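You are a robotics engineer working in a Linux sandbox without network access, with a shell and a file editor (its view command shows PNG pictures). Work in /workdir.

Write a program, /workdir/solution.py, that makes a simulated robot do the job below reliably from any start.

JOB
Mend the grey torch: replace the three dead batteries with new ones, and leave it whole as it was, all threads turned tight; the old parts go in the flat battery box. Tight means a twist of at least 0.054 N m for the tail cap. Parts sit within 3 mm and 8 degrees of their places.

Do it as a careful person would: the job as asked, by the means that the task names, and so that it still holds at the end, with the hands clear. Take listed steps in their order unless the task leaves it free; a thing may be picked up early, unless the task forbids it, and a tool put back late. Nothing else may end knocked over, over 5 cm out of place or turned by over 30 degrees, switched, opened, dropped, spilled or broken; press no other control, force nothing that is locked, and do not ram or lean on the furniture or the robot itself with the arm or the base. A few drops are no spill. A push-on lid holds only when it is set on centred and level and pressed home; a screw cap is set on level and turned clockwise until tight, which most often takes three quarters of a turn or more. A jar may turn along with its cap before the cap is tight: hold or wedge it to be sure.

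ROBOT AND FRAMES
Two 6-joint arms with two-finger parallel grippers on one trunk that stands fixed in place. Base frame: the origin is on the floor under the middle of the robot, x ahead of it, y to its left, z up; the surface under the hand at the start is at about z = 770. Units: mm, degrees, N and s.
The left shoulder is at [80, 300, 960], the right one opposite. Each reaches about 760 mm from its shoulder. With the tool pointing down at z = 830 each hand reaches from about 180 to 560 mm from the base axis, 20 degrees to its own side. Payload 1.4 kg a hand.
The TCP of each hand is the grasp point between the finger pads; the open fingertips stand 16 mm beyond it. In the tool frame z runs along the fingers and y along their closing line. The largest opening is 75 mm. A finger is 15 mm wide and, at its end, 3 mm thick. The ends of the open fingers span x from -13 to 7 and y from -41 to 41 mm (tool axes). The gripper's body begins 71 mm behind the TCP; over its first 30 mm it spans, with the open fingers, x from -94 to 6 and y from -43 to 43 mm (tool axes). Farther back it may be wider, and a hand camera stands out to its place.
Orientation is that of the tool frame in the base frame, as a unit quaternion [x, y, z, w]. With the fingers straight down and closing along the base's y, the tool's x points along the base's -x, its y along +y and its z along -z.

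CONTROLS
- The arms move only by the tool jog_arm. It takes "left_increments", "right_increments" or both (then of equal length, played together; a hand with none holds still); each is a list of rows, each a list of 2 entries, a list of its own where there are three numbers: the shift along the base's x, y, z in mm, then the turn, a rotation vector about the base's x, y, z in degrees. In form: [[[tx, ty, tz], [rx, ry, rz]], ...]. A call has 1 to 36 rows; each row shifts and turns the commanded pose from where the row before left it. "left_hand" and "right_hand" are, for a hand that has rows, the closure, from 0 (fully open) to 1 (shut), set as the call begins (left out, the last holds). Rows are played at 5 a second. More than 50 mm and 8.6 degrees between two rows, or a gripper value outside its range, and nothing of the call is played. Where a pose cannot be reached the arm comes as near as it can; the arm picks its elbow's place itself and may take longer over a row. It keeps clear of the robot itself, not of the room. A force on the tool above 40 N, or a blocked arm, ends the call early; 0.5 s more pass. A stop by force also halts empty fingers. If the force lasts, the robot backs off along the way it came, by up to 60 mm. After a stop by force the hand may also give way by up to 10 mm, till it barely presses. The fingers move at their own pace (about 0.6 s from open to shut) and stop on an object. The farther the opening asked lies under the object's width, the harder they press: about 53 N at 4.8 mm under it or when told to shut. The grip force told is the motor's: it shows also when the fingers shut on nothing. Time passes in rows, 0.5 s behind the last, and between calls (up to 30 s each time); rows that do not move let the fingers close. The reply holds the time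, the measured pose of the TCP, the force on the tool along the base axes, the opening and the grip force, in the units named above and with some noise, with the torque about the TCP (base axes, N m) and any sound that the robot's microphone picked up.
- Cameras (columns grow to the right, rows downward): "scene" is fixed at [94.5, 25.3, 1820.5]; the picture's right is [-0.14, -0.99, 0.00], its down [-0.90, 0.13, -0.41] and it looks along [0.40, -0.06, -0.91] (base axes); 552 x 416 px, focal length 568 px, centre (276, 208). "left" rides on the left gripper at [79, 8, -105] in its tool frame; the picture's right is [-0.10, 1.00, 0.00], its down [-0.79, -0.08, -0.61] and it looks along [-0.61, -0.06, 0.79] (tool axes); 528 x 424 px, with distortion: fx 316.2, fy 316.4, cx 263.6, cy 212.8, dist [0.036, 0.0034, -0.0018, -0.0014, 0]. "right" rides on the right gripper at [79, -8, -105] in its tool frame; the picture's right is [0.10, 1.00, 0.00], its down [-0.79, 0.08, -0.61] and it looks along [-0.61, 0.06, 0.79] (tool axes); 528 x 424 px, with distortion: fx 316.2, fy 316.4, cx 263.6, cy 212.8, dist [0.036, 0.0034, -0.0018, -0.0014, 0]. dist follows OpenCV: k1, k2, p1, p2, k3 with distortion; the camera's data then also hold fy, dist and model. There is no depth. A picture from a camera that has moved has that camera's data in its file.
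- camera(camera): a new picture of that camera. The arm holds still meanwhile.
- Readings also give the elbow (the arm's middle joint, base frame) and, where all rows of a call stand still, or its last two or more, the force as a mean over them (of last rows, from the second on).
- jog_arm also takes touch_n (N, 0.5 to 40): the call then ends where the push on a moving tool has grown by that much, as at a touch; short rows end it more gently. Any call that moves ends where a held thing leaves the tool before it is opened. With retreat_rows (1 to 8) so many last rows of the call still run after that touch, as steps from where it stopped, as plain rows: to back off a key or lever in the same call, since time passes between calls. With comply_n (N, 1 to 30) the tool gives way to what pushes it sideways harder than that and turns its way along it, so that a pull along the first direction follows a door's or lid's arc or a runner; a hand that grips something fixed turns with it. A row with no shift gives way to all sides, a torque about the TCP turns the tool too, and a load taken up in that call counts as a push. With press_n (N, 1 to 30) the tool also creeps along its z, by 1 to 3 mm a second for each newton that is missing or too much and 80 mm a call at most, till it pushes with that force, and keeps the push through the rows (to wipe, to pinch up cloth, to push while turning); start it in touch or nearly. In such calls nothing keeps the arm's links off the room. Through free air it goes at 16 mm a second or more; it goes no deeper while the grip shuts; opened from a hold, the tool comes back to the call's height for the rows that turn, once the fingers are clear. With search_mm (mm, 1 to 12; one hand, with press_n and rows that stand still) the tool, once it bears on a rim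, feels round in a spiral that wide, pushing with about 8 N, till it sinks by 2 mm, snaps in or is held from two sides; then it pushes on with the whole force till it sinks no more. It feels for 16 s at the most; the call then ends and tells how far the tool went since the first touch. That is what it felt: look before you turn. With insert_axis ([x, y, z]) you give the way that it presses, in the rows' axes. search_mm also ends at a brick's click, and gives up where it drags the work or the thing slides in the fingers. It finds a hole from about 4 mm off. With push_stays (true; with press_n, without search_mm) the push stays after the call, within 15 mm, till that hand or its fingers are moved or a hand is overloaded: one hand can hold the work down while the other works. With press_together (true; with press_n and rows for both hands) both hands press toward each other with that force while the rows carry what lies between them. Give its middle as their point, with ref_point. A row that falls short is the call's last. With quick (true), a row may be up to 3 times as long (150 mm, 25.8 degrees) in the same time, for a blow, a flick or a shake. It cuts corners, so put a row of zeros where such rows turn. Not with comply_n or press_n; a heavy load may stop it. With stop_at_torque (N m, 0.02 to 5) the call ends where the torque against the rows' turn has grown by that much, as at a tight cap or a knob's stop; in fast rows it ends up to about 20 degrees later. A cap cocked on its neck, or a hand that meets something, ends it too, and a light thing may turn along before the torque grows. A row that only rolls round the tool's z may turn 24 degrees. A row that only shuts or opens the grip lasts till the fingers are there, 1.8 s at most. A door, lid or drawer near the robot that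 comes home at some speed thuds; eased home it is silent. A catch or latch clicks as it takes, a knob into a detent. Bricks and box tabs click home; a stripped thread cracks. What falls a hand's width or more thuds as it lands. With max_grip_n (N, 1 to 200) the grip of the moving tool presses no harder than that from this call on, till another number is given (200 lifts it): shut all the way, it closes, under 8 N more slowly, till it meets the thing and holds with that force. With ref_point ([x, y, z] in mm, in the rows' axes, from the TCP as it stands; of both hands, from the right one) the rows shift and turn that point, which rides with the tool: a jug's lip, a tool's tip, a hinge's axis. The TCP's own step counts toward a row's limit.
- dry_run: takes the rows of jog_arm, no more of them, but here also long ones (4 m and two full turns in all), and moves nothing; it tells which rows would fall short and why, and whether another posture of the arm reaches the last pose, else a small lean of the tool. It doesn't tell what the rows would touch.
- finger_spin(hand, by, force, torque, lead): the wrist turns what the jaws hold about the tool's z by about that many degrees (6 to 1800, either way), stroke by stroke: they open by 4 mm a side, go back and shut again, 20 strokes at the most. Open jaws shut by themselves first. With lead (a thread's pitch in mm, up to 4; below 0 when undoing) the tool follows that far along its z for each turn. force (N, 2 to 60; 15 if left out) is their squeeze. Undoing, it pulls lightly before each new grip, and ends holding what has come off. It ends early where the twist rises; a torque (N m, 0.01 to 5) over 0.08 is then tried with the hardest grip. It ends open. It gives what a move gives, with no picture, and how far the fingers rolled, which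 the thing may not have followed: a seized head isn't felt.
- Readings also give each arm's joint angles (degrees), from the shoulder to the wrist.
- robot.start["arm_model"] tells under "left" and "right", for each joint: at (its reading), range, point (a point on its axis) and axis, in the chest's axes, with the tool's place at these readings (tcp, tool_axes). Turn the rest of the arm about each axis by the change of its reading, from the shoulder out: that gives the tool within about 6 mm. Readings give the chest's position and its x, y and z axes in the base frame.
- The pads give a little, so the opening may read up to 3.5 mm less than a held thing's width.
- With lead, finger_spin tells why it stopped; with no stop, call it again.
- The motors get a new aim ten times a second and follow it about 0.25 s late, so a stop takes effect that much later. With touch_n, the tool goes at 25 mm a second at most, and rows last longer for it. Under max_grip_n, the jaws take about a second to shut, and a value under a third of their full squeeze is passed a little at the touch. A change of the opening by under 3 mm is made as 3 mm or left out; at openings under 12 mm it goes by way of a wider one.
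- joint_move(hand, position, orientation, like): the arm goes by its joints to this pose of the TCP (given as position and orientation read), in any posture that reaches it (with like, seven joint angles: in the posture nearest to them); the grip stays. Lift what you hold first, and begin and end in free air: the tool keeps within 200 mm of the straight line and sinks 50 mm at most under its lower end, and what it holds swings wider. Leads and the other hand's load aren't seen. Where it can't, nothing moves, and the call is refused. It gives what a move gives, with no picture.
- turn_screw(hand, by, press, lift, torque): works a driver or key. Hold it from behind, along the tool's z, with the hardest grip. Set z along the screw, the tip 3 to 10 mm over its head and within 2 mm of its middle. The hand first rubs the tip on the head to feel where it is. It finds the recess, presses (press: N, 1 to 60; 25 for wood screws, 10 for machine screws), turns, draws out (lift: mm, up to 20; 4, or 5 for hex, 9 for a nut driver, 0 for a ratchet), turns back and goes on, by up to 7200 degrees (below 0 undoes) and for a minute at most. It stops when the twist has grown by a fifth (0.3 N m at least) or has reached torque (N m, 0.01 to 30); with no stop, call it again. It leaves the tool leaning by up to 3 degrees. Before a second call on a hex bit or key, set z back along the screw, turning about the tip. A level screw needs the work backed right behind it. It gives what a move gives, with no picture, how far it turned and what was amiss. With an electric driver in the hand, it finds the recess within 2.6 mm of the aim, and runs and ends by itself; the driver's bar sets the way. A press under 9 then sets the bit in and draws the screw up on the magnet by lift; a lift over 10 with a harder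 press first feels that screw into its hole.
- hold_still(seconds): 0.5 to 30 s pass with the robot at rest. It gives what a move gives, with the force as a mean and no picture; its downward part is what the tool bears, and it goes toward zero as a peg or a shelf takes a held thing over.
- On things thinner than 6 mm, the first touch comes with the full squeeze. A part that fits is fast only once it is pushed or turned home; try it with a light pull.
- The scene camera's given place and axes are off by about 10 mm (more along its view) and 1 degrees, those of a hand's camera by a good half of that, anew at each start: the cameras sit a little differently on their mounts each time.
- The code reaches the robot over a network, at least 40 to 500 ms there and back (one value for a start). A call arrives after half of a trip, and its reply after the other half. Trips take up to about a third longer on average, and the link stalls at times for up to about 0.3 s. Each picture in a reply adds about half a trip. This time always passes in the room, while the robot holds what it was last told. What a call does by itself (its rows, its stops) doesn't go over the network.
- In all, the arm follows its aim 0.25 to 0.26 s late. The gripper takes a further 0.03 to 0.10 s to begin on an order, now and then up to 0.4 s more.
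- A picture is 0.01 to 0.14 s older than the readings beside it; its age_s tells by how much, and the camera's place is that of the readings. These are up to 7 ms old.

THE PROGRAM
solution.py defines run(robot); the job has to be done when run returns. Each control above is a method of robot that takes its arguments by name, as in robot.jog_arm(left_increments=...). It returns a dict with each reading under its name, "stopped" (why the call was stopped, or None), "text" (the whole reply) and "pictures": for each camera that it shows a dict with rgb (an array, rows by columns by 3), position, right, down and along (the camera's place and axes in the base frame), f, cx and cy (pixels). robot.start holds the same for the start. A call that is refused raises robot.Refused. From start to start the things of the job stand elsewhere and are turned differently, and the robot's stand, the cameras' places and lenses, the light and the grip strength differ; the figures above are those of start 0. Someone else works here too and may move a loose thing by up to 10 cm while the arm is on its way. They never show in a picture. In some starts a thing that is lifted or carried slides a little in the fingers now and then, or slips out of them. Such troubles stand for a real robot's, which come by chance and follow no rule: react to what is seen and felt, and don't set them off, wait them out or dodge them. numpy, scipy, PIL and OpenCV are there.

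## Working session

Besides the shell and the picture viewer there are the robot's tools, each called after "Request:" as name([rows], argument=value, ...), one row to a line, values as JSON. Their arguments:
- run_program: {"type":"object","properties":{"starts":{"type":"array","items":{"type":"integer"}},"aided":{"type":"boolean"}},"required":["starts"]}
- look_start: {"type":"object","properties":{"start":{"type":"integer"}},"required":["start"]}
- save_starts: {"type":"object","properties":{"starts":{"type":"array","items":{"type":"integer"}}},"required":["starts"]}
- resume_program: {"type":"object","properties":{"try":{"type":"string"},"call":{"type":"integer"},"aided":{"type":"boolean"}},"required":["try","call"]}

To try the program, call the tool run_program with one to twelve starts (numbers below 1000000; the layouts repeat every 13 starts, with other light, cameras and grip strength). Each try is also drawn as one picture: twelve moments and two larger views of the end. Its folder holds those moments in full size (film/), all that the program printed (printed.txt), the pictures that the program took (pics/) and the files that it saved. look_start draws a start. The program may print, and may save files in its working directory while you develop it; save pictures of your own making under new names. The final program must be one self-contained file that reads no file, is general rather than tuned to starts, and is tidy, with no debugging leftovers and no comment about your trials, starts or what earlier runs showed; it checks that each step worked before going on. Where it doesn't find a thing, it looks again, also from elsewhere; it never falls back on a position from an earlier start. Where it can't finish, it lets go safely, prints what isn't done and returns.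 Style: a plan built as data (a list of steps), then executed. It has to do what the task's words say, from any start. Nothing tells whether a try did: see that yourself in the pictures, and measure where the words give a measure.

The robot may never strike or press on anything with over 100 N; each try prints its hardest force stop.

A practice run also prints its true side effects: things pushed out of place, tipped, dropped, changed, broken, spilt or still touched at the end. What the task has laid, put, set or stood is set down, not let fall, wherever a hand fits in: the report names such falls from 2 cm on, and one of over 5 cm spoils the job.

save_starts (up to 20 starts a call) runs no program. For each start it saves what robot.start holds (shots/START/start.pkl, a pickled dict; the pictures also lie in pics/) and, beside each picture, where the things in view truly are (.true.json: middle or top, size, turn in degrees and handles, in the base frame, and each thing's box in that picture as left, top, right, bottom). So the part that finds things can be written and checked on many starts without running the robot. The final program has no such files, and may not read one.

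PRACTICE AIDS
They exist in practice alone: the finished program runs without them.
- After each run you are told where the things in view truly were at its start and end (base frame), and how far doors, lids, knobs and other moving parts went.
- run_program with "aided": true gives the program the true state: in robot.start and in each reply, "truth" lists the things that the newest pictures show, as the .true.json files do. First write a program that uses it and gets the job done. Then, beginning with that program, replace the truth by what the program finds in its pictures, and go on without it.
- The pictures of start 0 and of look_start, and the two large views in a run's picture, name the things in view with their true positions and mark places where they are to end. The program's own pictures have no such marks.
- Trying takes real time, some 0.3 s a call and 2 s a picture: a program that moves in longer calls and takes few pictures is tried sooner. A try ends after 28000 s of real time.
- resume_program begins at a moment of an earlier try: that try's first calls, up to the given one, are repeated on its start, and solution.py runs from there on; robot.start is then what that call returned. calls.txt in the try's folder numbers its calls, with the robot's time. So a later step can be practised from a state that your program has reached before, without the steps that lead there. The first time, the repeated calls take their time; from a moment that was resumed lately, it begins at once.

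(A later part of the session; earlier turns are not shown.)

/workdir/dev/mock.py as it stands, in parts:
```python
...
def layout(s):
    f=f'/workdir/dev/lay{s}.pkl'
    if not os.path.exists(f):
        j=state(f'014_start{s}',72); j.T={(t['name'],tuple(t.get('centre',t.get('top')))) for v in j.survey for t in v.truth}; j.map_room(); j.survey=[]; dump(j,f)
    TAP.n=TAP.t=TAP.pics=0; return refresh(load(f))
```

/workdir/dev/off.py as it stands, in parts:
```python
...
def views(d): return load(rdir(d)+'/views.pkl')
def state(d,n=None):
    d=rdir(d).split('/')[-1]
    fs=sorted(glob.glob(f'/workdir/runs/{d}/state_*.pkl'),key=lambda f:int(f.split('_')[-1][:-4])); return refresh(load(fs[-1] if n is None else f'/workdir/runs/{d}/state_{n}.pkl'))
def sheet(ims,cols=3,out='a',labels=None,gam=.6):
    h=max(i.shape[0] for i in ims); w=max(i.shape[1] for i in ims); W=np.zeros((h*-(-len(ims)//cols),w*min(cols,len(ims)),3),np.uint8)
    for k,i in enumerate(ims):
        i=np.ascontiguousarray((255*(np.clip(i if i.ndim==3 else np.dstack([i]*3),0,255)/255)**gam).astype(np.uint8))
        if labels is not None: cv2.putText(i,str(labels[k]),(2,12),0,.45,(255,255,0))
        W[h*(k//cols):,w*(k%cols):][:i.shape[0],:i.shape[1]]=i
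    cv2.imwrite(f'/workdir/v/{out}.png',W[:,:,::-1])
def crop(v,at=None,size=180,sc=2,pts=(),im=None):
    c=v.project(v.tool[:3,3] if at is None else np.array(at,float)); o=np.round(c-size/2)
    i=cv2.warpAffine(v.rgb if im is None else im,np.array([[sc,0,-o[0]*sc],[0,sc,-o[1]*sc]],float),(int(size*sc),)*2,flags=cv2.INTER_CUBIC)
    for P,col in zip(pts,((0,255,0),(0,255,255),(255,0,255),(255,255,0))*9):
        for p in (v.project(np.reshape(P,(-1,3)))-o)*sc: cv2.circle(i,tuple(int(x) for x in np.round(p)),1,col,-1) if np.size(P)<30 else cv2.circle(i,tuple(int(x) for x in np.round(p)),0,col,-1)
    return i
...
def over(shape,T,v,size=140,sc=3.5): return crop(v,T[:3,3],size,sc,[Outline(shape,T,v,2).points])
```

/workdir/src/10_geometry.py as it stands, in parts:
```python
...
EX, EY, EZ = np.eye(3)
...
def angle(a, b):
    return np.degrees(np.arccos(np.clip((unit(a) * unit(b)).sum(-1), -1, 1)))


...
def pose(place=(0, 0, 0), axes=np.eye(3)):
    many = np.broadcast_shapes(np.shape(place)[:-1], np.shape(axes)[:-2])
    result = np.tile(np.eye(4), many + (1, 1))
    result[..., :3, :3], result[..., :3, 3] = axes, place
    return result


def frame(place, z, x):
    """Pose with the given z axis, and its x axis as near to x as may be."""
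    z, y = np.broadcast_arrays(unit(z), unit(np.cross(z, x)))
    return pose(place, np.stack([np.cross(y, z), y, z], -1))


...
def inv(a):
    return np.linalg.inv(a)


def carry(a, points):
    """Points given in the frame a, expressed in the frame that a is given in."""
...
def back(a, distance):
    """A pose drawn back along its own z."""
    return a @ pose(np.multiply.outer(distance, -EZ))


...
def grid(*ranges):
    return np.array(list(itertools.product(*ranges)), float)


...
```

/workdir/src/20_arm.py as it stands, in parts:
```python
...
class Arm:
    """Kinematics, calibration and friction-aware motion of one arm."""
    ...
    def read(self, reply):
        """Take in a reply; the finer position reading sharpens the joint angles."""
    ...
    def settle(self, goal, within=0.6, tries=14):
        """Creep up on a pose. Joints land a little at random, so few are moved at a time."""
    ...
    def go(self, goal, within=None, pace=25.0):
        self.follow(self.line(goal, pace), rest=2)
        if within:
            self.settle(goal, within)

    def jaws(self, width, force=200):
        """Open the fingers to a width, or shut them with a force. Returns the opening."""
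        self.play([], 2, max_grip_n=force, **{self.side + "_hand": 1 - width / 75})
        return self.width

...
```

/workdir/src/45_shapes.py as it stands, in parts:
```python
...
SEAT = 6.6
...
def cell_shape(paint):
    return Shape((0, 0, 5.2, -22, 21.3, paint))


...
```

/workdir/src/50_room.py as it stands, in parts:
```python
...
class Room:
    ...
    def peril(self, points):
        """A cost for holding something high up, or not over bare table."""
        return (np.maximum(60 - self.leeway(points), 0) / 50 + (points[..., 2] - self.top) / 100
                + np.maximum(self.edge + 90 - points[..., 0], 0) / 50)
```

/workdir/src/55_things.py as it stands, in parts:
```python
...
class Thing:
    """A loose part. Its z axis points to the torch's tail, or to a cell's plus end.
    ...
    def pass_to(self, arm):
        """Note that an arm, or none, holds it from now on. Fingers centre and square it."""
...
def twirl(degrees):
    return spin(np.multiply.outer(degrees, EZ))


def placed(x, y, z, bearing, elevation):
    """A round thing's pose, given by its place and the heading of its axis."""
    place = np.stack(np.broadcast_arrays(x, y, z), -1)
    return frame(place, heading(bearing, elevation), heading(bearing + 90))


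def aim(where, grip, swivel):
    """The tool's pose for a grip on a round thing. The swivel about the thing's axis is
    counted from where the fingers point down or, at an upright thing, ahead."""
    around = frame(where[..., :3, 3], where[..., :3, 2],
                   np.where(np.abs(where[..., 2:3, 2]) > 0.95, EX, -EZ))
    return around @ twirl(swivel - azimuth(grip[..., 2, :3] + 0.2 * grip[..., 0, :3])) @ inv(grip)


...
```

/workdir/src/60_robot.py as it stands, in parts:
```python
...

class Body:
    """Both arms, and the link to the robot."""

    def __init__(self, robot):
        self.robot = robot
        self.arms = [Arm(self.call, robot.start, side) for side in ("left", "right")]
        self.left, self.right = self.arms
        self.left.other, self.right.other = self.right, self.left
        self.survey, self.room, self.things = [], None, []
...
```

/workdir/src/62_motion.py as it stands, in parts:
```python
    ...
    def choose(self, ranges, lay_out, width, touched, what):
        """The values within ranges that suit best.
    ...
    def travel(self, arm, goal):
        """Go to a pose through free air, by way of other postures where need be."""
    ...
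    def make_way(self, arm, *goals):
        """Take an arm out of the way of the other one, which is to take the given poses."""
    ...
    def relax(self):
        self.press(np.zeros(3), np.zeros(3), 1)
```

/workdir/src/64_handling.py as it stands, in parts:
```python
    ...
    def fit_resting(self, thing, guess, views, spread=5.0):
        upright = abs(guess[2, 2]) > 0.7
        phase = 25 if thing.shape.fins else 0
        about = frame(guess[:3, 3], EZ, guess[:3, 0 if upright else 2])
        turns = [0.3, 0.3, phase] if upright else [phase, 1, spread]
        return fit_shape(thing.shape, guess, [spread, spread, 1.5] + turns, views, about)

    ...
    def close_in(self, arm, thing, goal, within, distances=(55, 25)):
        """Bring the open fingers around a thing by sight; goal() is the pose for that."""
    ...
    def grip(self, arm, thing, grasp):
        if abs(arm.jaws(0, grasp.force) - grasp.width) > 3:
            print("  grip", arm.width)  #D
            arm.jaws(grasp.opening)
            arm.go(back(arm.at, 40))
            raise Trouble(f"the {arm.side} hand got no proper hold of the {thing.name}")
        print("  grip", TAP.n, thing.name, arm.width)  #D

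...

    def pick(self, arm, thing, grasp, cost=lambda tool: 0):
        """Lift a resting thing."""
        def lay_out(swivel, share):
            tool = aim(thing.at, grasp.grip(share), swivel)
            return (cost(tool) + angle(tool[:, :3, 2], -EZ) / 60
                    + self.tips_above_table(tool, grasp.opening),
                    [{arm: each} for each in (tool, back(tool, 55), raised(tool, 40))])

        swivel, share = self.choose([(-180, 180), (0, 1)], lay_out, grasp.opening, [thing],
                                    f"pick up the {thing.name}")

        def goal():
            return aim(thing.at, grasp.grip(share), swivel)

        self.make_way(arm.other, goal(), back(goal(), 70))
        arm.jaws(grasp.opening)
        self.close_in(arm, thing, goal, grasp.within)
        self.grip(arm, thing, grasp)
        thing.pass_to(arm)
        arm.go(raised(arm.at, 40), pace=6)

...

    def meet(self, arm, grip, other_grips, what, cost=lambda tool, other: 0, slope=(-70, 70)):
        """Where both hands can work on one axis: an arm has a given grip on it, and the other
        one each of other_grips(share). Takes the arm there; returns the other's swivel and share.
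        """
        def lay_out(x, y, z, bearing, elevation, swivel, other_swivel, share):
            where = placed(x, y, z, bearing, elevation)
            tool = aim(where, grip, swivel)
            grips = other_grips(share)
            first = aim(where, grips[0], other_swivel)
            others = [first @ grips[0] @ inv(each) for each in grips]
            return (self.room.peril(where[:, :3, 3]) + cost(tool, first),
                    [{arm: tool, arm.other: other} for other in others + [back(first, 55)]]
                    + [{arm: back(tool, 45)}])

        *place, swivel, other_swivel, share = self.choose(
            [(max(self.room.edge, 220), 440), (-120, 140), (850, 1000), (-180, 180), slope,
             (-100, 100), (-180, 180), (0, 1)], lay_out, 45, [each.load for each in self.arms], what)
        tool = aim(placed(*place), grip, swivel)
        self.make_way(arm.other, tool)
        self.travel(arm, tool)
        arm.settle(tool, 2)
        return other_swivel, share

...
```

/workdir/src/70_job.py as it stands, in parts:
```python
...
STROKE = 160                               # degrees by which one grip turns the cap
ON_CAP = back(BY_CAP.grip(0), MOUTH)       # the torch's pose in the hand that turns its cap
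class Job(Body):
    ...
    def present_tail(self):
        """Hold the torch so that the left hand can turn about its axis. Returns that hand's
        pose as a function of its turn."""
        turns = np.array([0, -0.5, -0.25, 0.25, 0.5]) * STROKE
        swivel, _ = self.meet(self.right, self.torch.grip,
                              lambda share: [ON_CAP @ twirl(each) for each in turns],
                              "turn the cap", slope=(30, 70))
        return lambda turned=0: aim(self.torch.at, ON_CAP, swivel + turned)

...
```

View /workdir/v/a.png

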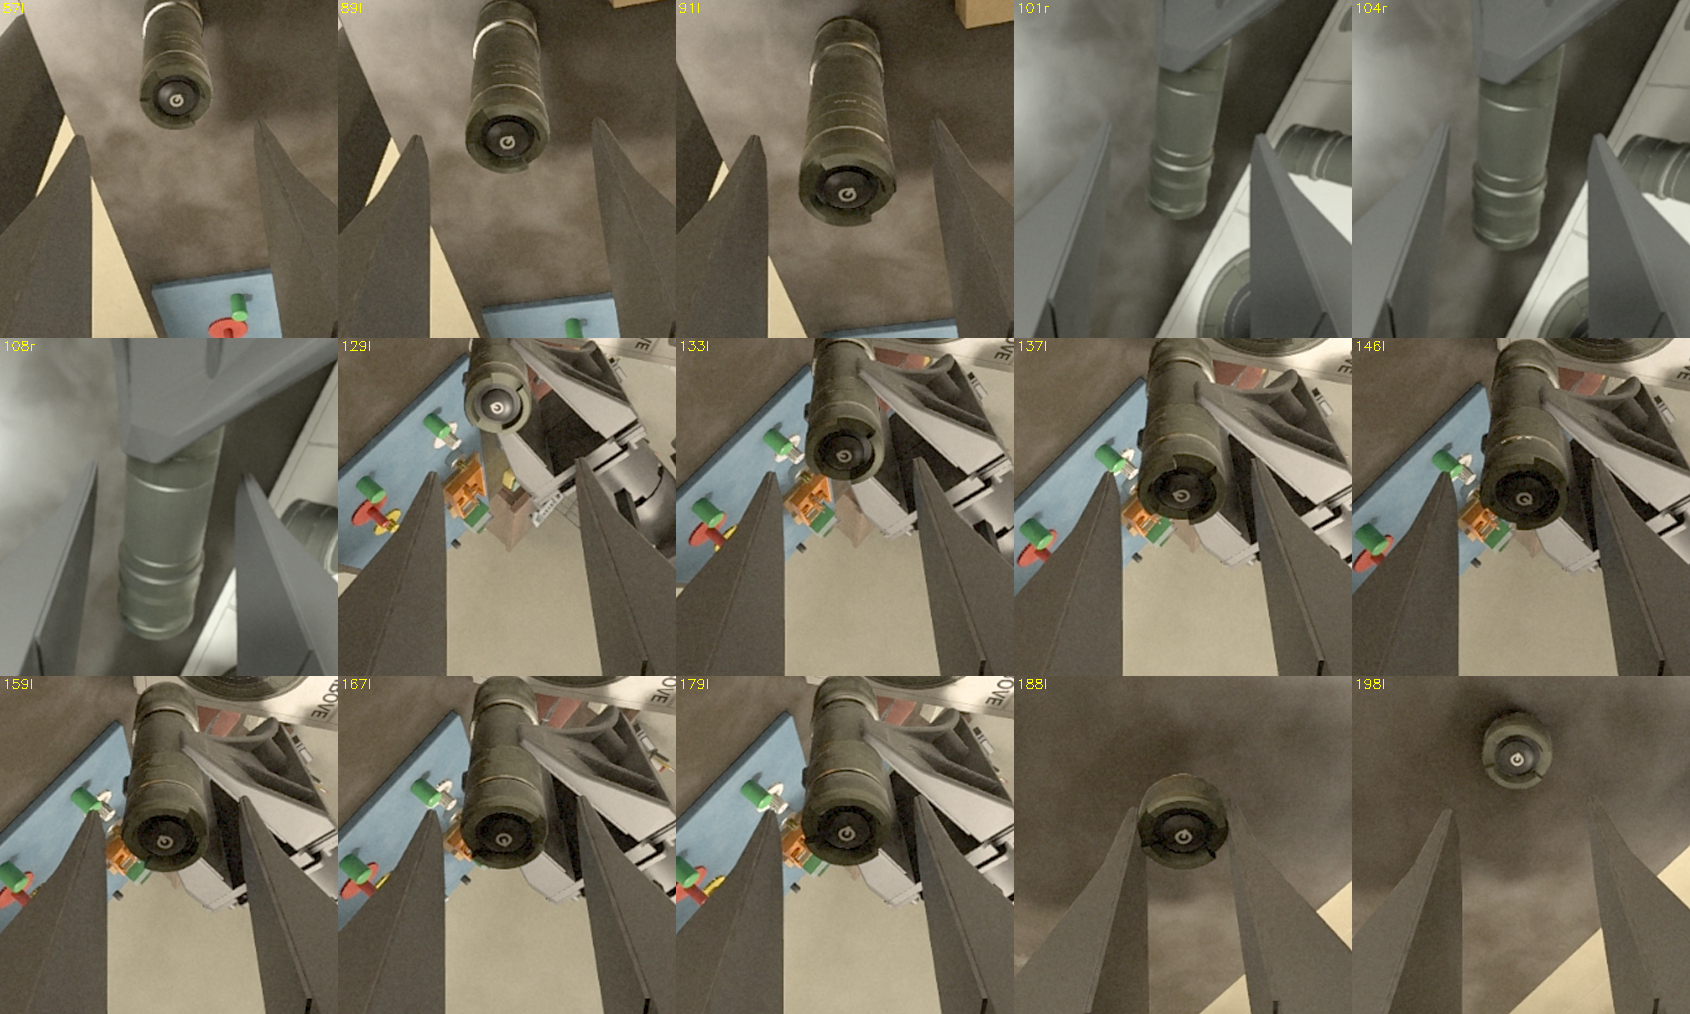

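```bash
cd /workdir; cat dev/mock.py dev/t16.py; cat dev/e15.py | head -60
```

```text
# kinematic mock: planning only
exec(open('/workdir/dev/off.py').read())
import builtins
class TAP: n=0; t=0; tr=staticmethod(lambda *a:None)
def mark(t=''): pass
def _play(a,commands,rest=1,others=(),**o):
    n=0
    for x,cs in((a,commands),(a.other,others)):
        n=max(n,len(x.rows(cs)))
        for c in cs: x.q=np.clip(x.q,c-BAND,c+BAND)
    TAP.n+=1; TAP.t+=(n+rest)*.2+.9
Arm.play=_play
def _look(a): TAP.n+=1; TAP.pics+=1; return a
Arm.look=_look
def _jaws(a,w,force=200): TAP.n+=1; TAP.t+=2; a.width=w; return w
Arm.jaws=_jaws
Arm.strain=lambda *a,**k:np.zeros(6)
def fit_shape(shape,guess,*a,**k): return guess,1.
def layout(s):
    f=f'/workdir/dev/lay{s}.pkl'
    if not os.path.exists(f):
        j=state(f'014_start{s}',72); j.T={(t['name'],tuple(t.get('centre',t.get('top')))) for v in j.survey for t in v.truth}; j.map_room(); j.survey=[]; dump(j,f)
    TAP.n=TAP.t=TAP.pics=0; return refresh(load(f))
exec(open('/workdir/dev/mock.py').read())
Body.grip=lambda s,a,t,g:a.jaws(g.width); Job.cap_comes_off=lambda s:True
for s in map(int,sys.argv[1:]):
    j=layout(s); t=time.time(); j.torch.place=pose(np.array([p for n,p in j.T if n=='torch'][0])-[3,0,2.5]); j.things=[j.torch]; print('---',s)
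    try: j.take_torch(); j.unscrew_cap(); j.park_cap()
    except Trouble as e: print('TROUBLE',e,[f.name for f in traceback.extract_tb(e.__traceback__)])
    print(round(time.time()-t,1),TAP.t,TAP.n)
def main(j):
    L,R=j.arms; o=load('/workdir/runs/023_start1/state_295.pkl'); A=o.right.at; rel=inv(A)@o.left.at
    def st(tag): print(tag,gap(inv(R.at@rel)@L.at,np.eye(4)),(L.force-R.force)@L.at[:3,:3]/2,L.width)
    def push(f,q):
        c=[np.linspace(a.command,x+a.strain(s*f*L.at[:3,2],point=carry(L.at,TIP*EZ)),4)[1:] for a,x,s in zip(j.arms,q,(1,-1))]; L.play(c[0],3,c[1]); st(f'  f={f}')
    for dx,dy in ((-1,0),(-2.5,0),(0.5,0),(-1,1.5)):
        R.go(A,1); L.go(R.at@rel@pose([dx,dy,-14]),.4); st(f'try {dx,dy}'); R.look()
        L.go(R.at@rel@pose([dx,dy,-4]),pace=2); L.play([],2); st('  near'); R.look()
        for f in (3,6,9,12): push(f,[a.q+a.bias for a in j.arms])
        R.look(); TAP.tr('grey torch carrier second contact spring'); L.look()
        for f in (0,-4,-6,-6,-6): push(f,[a.q+a.bias for a in j.arms])
        push(0,[a.q+a.bias for a in j.arms]); L.go(back(L.at,20),pace=4)
```

```bash
cd /workdir; python - <<'E'
p='src/64_handling.py'; s=open(p).read()
i=s.index('    def meet(')
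s=s[:i]+'''    def meet(self, thing, poses, what, cost=no_cost, slope=(-70, 70)):
        """Take a held thing to where the other hand can work on it.

        poses(where, swivel, share) lists the poses that this hand has to take if the thing is
        at where. swivel and share are free to choose; the best ones are returned."""
        def holding(x, y, z, bearing, elevation, swivel):
            return aim(placed(x, y, z, bearing, elevation), thing.grip, swivel)

        def lay_out(*values):
            tool = holding(*values[:6])
            where = tool @ thing.grip
            others = list(poses(where, *values[6:]))
            return (self.room.peril(where[:, :3, 3]) + cost(inv(others[0]) @ where),
                    [{arm: tool, arm.other: other} for other in others + [back(others[0], 55)]]
                    + [{arm: back(tool, 45)}])

        arm = thing.holder
        values = self.choose(
            [(max(self.room.edge, 220), 440), (-120, 140), (850, 1000), (-180, 180), slope,
             (-100, 100), (-180, 180), (0, 1)], lay_out, 45, [each.load for each in self.arms], what)
        tool = holding(*values[:6])
        self.make_way(arm.other, tool)
        self.travel(arm, tool)
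        arm.settle(tool, 2)
        return values[6:]

    def hand_over(self, thing, grasp, cost=no_cost):
        def poses(where, swivel, share):
            return [aim(where, grasp.grip(share), swivel)]

        giver, taker = thing.holder, thing.holder.other
        choice = self.meet(thing, poses, f"hand over the {thing.name}", cost)
        taker.jaws(grasp.opening)
        self.close_in(taker, thing, lambda: poses(thing.at, *choice)[0], grasp.within)
        self.grip(taker, thing, grasp)
        thing.pass_to(taker)
        self.relax()
        giver.jaws(min(giver.width + 20, 75))
        giver.go(back(giver.at, 45), pace=10)


'''
s=s.replace("def pick(self, arm, thing, grasp, cost=lambda tool: 0):\n        \"\"\"Lift a resting thing.\"\"\"","def pick(self, arm, thing, grasp, cost=no_cost):\n        \"\"\"Lift a resting thing. cost(grip) tells which grips are to be preferred.\"\"\"")
s=s.replace("return (cost(tool) + angle(tool","return (cost(inv(tool) @ thing.at) + angle(tool")
open(p,'w').write(s)
p='src/60_robot.py'; s=open(p).read()
s=s.replace("class Body:","def no_cost(_):\n    return 0\n\n\nclass Body:")
open(p,'w').write(s)
p='src/70_job.py'; s=open(p).read()
s=s.replace('''        swivel, _ = self.meet(self.right, self.torch.grip,
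                              lambda share: [ON_CAP @ twirl(each) for each in turns],
                              "turn the cap", slope=(30, 70))
''','''        swivel, _ = self.meet(self.torch, lambda where, swivel, _: aim(where, ON_CAP, swivel + turns),
                              "turn the cap", slope=(30, 70))
''').replace("np.array([0, -0.5, -0.25, 0.25, 0.5]) * STROKE","grid([0, -0.5, -0.25, 0.25, 0.5]) * STROKE")
open(p,'w').write(s)
E
cat > dev/t20.py <<'E'
exec(open('/workdir/dev/mock.py').read())
Body.travel=lambda *a:None; Body.make_way=lambda *a:None; Arm.settle=lambda *a:None
for s in map(int,sys.argv[1:]):
    j=layout(s); print('---',s,j.room.edge); c=j.carrier; j.things=[c]; c.holder=j.right; j.right.load=c; j.right.width=53
    for phi in (-90,-75,-60,-45,-30,15,30,45,60,75,90,105):
        c.grip=frame([-1.5,0,7],EY,[np.sin(np.radians(phi)),0,np.cos(np.radians(phi))])
        for way in (1,-1):
            rel=frame([SEAT+16.4,0,0],-EX,way*EZ)
            try: j.meet(c,lambda w,a,b:[w@rel],f'{phi} {way}')
            except Trouble as e: pass
E
time python dev/t20.py 3 0
```

```text
--- 3 228.0
  choose -90 1 [339.94 117.19 850.   169.     6.26 -31.62 178.93   0.06] 1.32
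  choose -90 -1 [384.4   85.17 850.   107.7  -38.39 -48.35  70.13   0.04] 1.63
  choose -75 1 [351.01 137.57 850.   176.11   9.64 -36.34 179.6    0.17] 1.37
  choose -75 -1 [ 421.63   30.7   851.03 -149.46   -0.97  -28.11    6.18    0.83] 1.91
  choose -60 1 [ 363.03  101.65  850.   -180.     14.69  -36.79  108.77    0.89] 1.44
  choose -60 -1 [312.26 103.17 867.97 156.61 -41.19 -37.86  56.46   0.22] 2.0
  choose -45 1 [ 389.95   52.12  889.94  170.32    0.48  -52.32 -101.43    0.94] 1.88
  choose -45 -1 [ 378.88   17.06  879.58 -168.32   17.02  -47.26   38.12    0.66] 2.33
  choose -30 1 [322.48 140.   918.66 180.   -18.68 -67.51 -26.58   0.27] 2.27
  choose -30 -1 [ 429.27   52.61  930.11 -163.75   -3.79  -54.7   145.14    0.6 ] 2.8
  choose 15 1 [431.5  -20.13 933.53  13.19 -15.05  89.84  13.41   0.69] 4.72
  choose 15 -1 [377.38  60.67 951.71  16.58  70.    88.75 -66.55   0.82] 2.99
  choose 30 1 [404.91  44.83 921.87  19.72  -7.87  81.97 128.18   0.83] 2.61
  choose 30 -1 [408.06  38.28 906.84  26.22  18.47  83.09  39.03   0.58] 2.36
  choose 45 1 [377.73  30.7  906.06  23.62  -7.61  78.51  36.13   0.01] 2.38
  choose 45 -1 [363.7   45.85 883.25  27.5   -0.15  77.57  33.21   0.09] 2.1
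  choose 60 1 [344.12  53.99 890.05  32.73  -3.59  78.48 -60.3    0.91] 2.12
  choose 60 -1 [358.8   38.07 868.36  19.37  11.89  63.8   28.79   0.75] 1.96
  choose 75 1 [331.84 100.29 874.82  45.35  11.74  74.62  84.96   0.43] 1.95
  choose 75 -1 [ 386.22   40.43  850.75   25.02   11.51   57.97 -170.26    0.08] 1.69
  choose 90 1 [338.84  86.72 867.6   53.23  19.86  59.3  -81.16   0.4 ] 1.83
  choose 90 -1 [419.7   51.23 850.    20.63  -3.3   61.03 102.78   0.16] 1.55
  choose 105 1 [355.59  67.69 850.    82.32  36.52  41.81 -32.21   0.08] 2.3
  choose 105 -1 [ 379.49   64.2   850.     23.97    0.14   63.22 -135.57    0.37] 2.3
--- 0 324.0
  choose -90 1 [ 414.13   79.72  850.    172.51   -0.99  -32.66 -152.59    0.1 ] 1.37
  choose -90 -1 [426.01  29.   850.   106.63 -47.   -51.43 -26.29   0.31] 1.72
  choose -75 1 [ 415.6    73.86  850.    173.9     1.15  -41.7  -121.96    0.18] 1.41
  choose -75 -1 [ 410.61  -61.21  896.67 -175.56   -0.61  -10.39  -51.58    0.53] 2.26
  choose -60 1 [ 414.33   61.84  850.   -180.      5.7   -48.42  173.17    0.96] 1.46
  choose -60 -1 [420.95 -80.51 866.74 176.75  11.59 -26.64 -77.18   0.73] 1.87
  choose -45 1 [ 421.06   52.55  850.52 -180.     16.93  -52.81  108.77    0.  ] 1.53
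  choose -45 -1 [ 423.43  -71.41  862.18 -180.     15.7   -39.74   -4.32    0.75] 1.87
  choose -30 1 [416.85  13.67 877.71 173.72   8.13 -64.98 147.42   0.93] 1.89
  choose -30 -1 [ 422.85  -53.07  902.03 -170.95   -1.82  -54.28  -39.29    0.26] 2.33
  choose 15 1 [ 418.32 -112.39  940.28   -2.64  -19.41   86.2  -134.91    0.38] 2.83
  choose 15 -1 [ 436.49 -116.71  921.74   14.42   48.91   80.09   91.81    0.48] 2.53
  choose 30 1 [424.95 -22.6  859.27  12.77  -0.67  80.28 -97.06   0.84] 2.02
  choose 30 -1 [432.37 -82.59 886.17  22.24  42.    77.68  92.73   0.9 ] 2.09
  choose 45 1 [ 417.61  -68.29  854.16   19.31    3.17   68.45 -176.92    0.19] 1.87
  choose 45 -1 [430.86 -39.85 850.36  30.54  38.51  75.39 -76.74   0.1 ] 1.72
  choose 60 1 [419.85 -74.29 850.    10.74  -8.12  55.8  102.78   0.58] 1.8
  choose 60 -1 [427.93 -26.77 850.    26.06  25.09  76.36 -67.71   0.23] 1.64
  choose 75 1 [ 411.69 -116.41  860.34   29.92   10.28   48.73 -113.03    0.67] 1.85
  choose 75 -1 [ 418.23  -75.67  850.     24.99   15.97   67.43 -142.68    0.12] 1.57
  choose 90 1 [420.13 -17.36 850.21  47.9   27.8   52.44 -18.56   0.86] 1.69
  choose 90 -1 [430.26 -54.95 850.    24.44  18.83  67.47 -27.21   0.95] 1.53
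  choose 105 1 [ 415.93 -118.45  850.     52.7    22.13   38.36  -75.58    0.84] 2.33
  choose 105 -1 [ 415.55  -82.66  850.     25.05   15.35   56.71 -135.78    0.67] 2.28
real	0m22.753s
user	0m20.965s
sys	0m0.936s
```

```bash
cd /workdir; cat > dev/t21.py <<'E'
exec(open('/workdir/dev/off.py').read())
V=views('027'); J=state('027',84); vs=[V[n] for n in (80,82,84)]
c=Thing('c',cell_shape('white'),[],white); ims=[]
for h in grid([-45,0,45],[-18,18],[6]):
    w,s=J.fit_resting(c,pose(carry(J.room.stand,h)),vs,3); print(h,w[:3,3],round(s,2))
    if w[0,3]<400: ims+=[crop(v,w[:3,3],60,4.5) for v in vs]+[over(c.shape,w,v,60,4.5) for v in vs]
sheet(ims,6,gam=1)
E
python dev/t21.py
```

```text
[-45. -18.   6.] [419.6  261.43 795.75] 0.04
[-45.  18.   6.] [380.42 264.64 794.75] 0.24
[  0. -18.   6.] [425.87 304.96 796.06] 0.08
[ 0. 18.  6.] [380.36 307.83 797.24] 0.4
[ 45. -18.   6.] [421.84 356.26 796.71] 0.16
[45. 18.  6.] [381.12 354.09 795.72] 0.32
```

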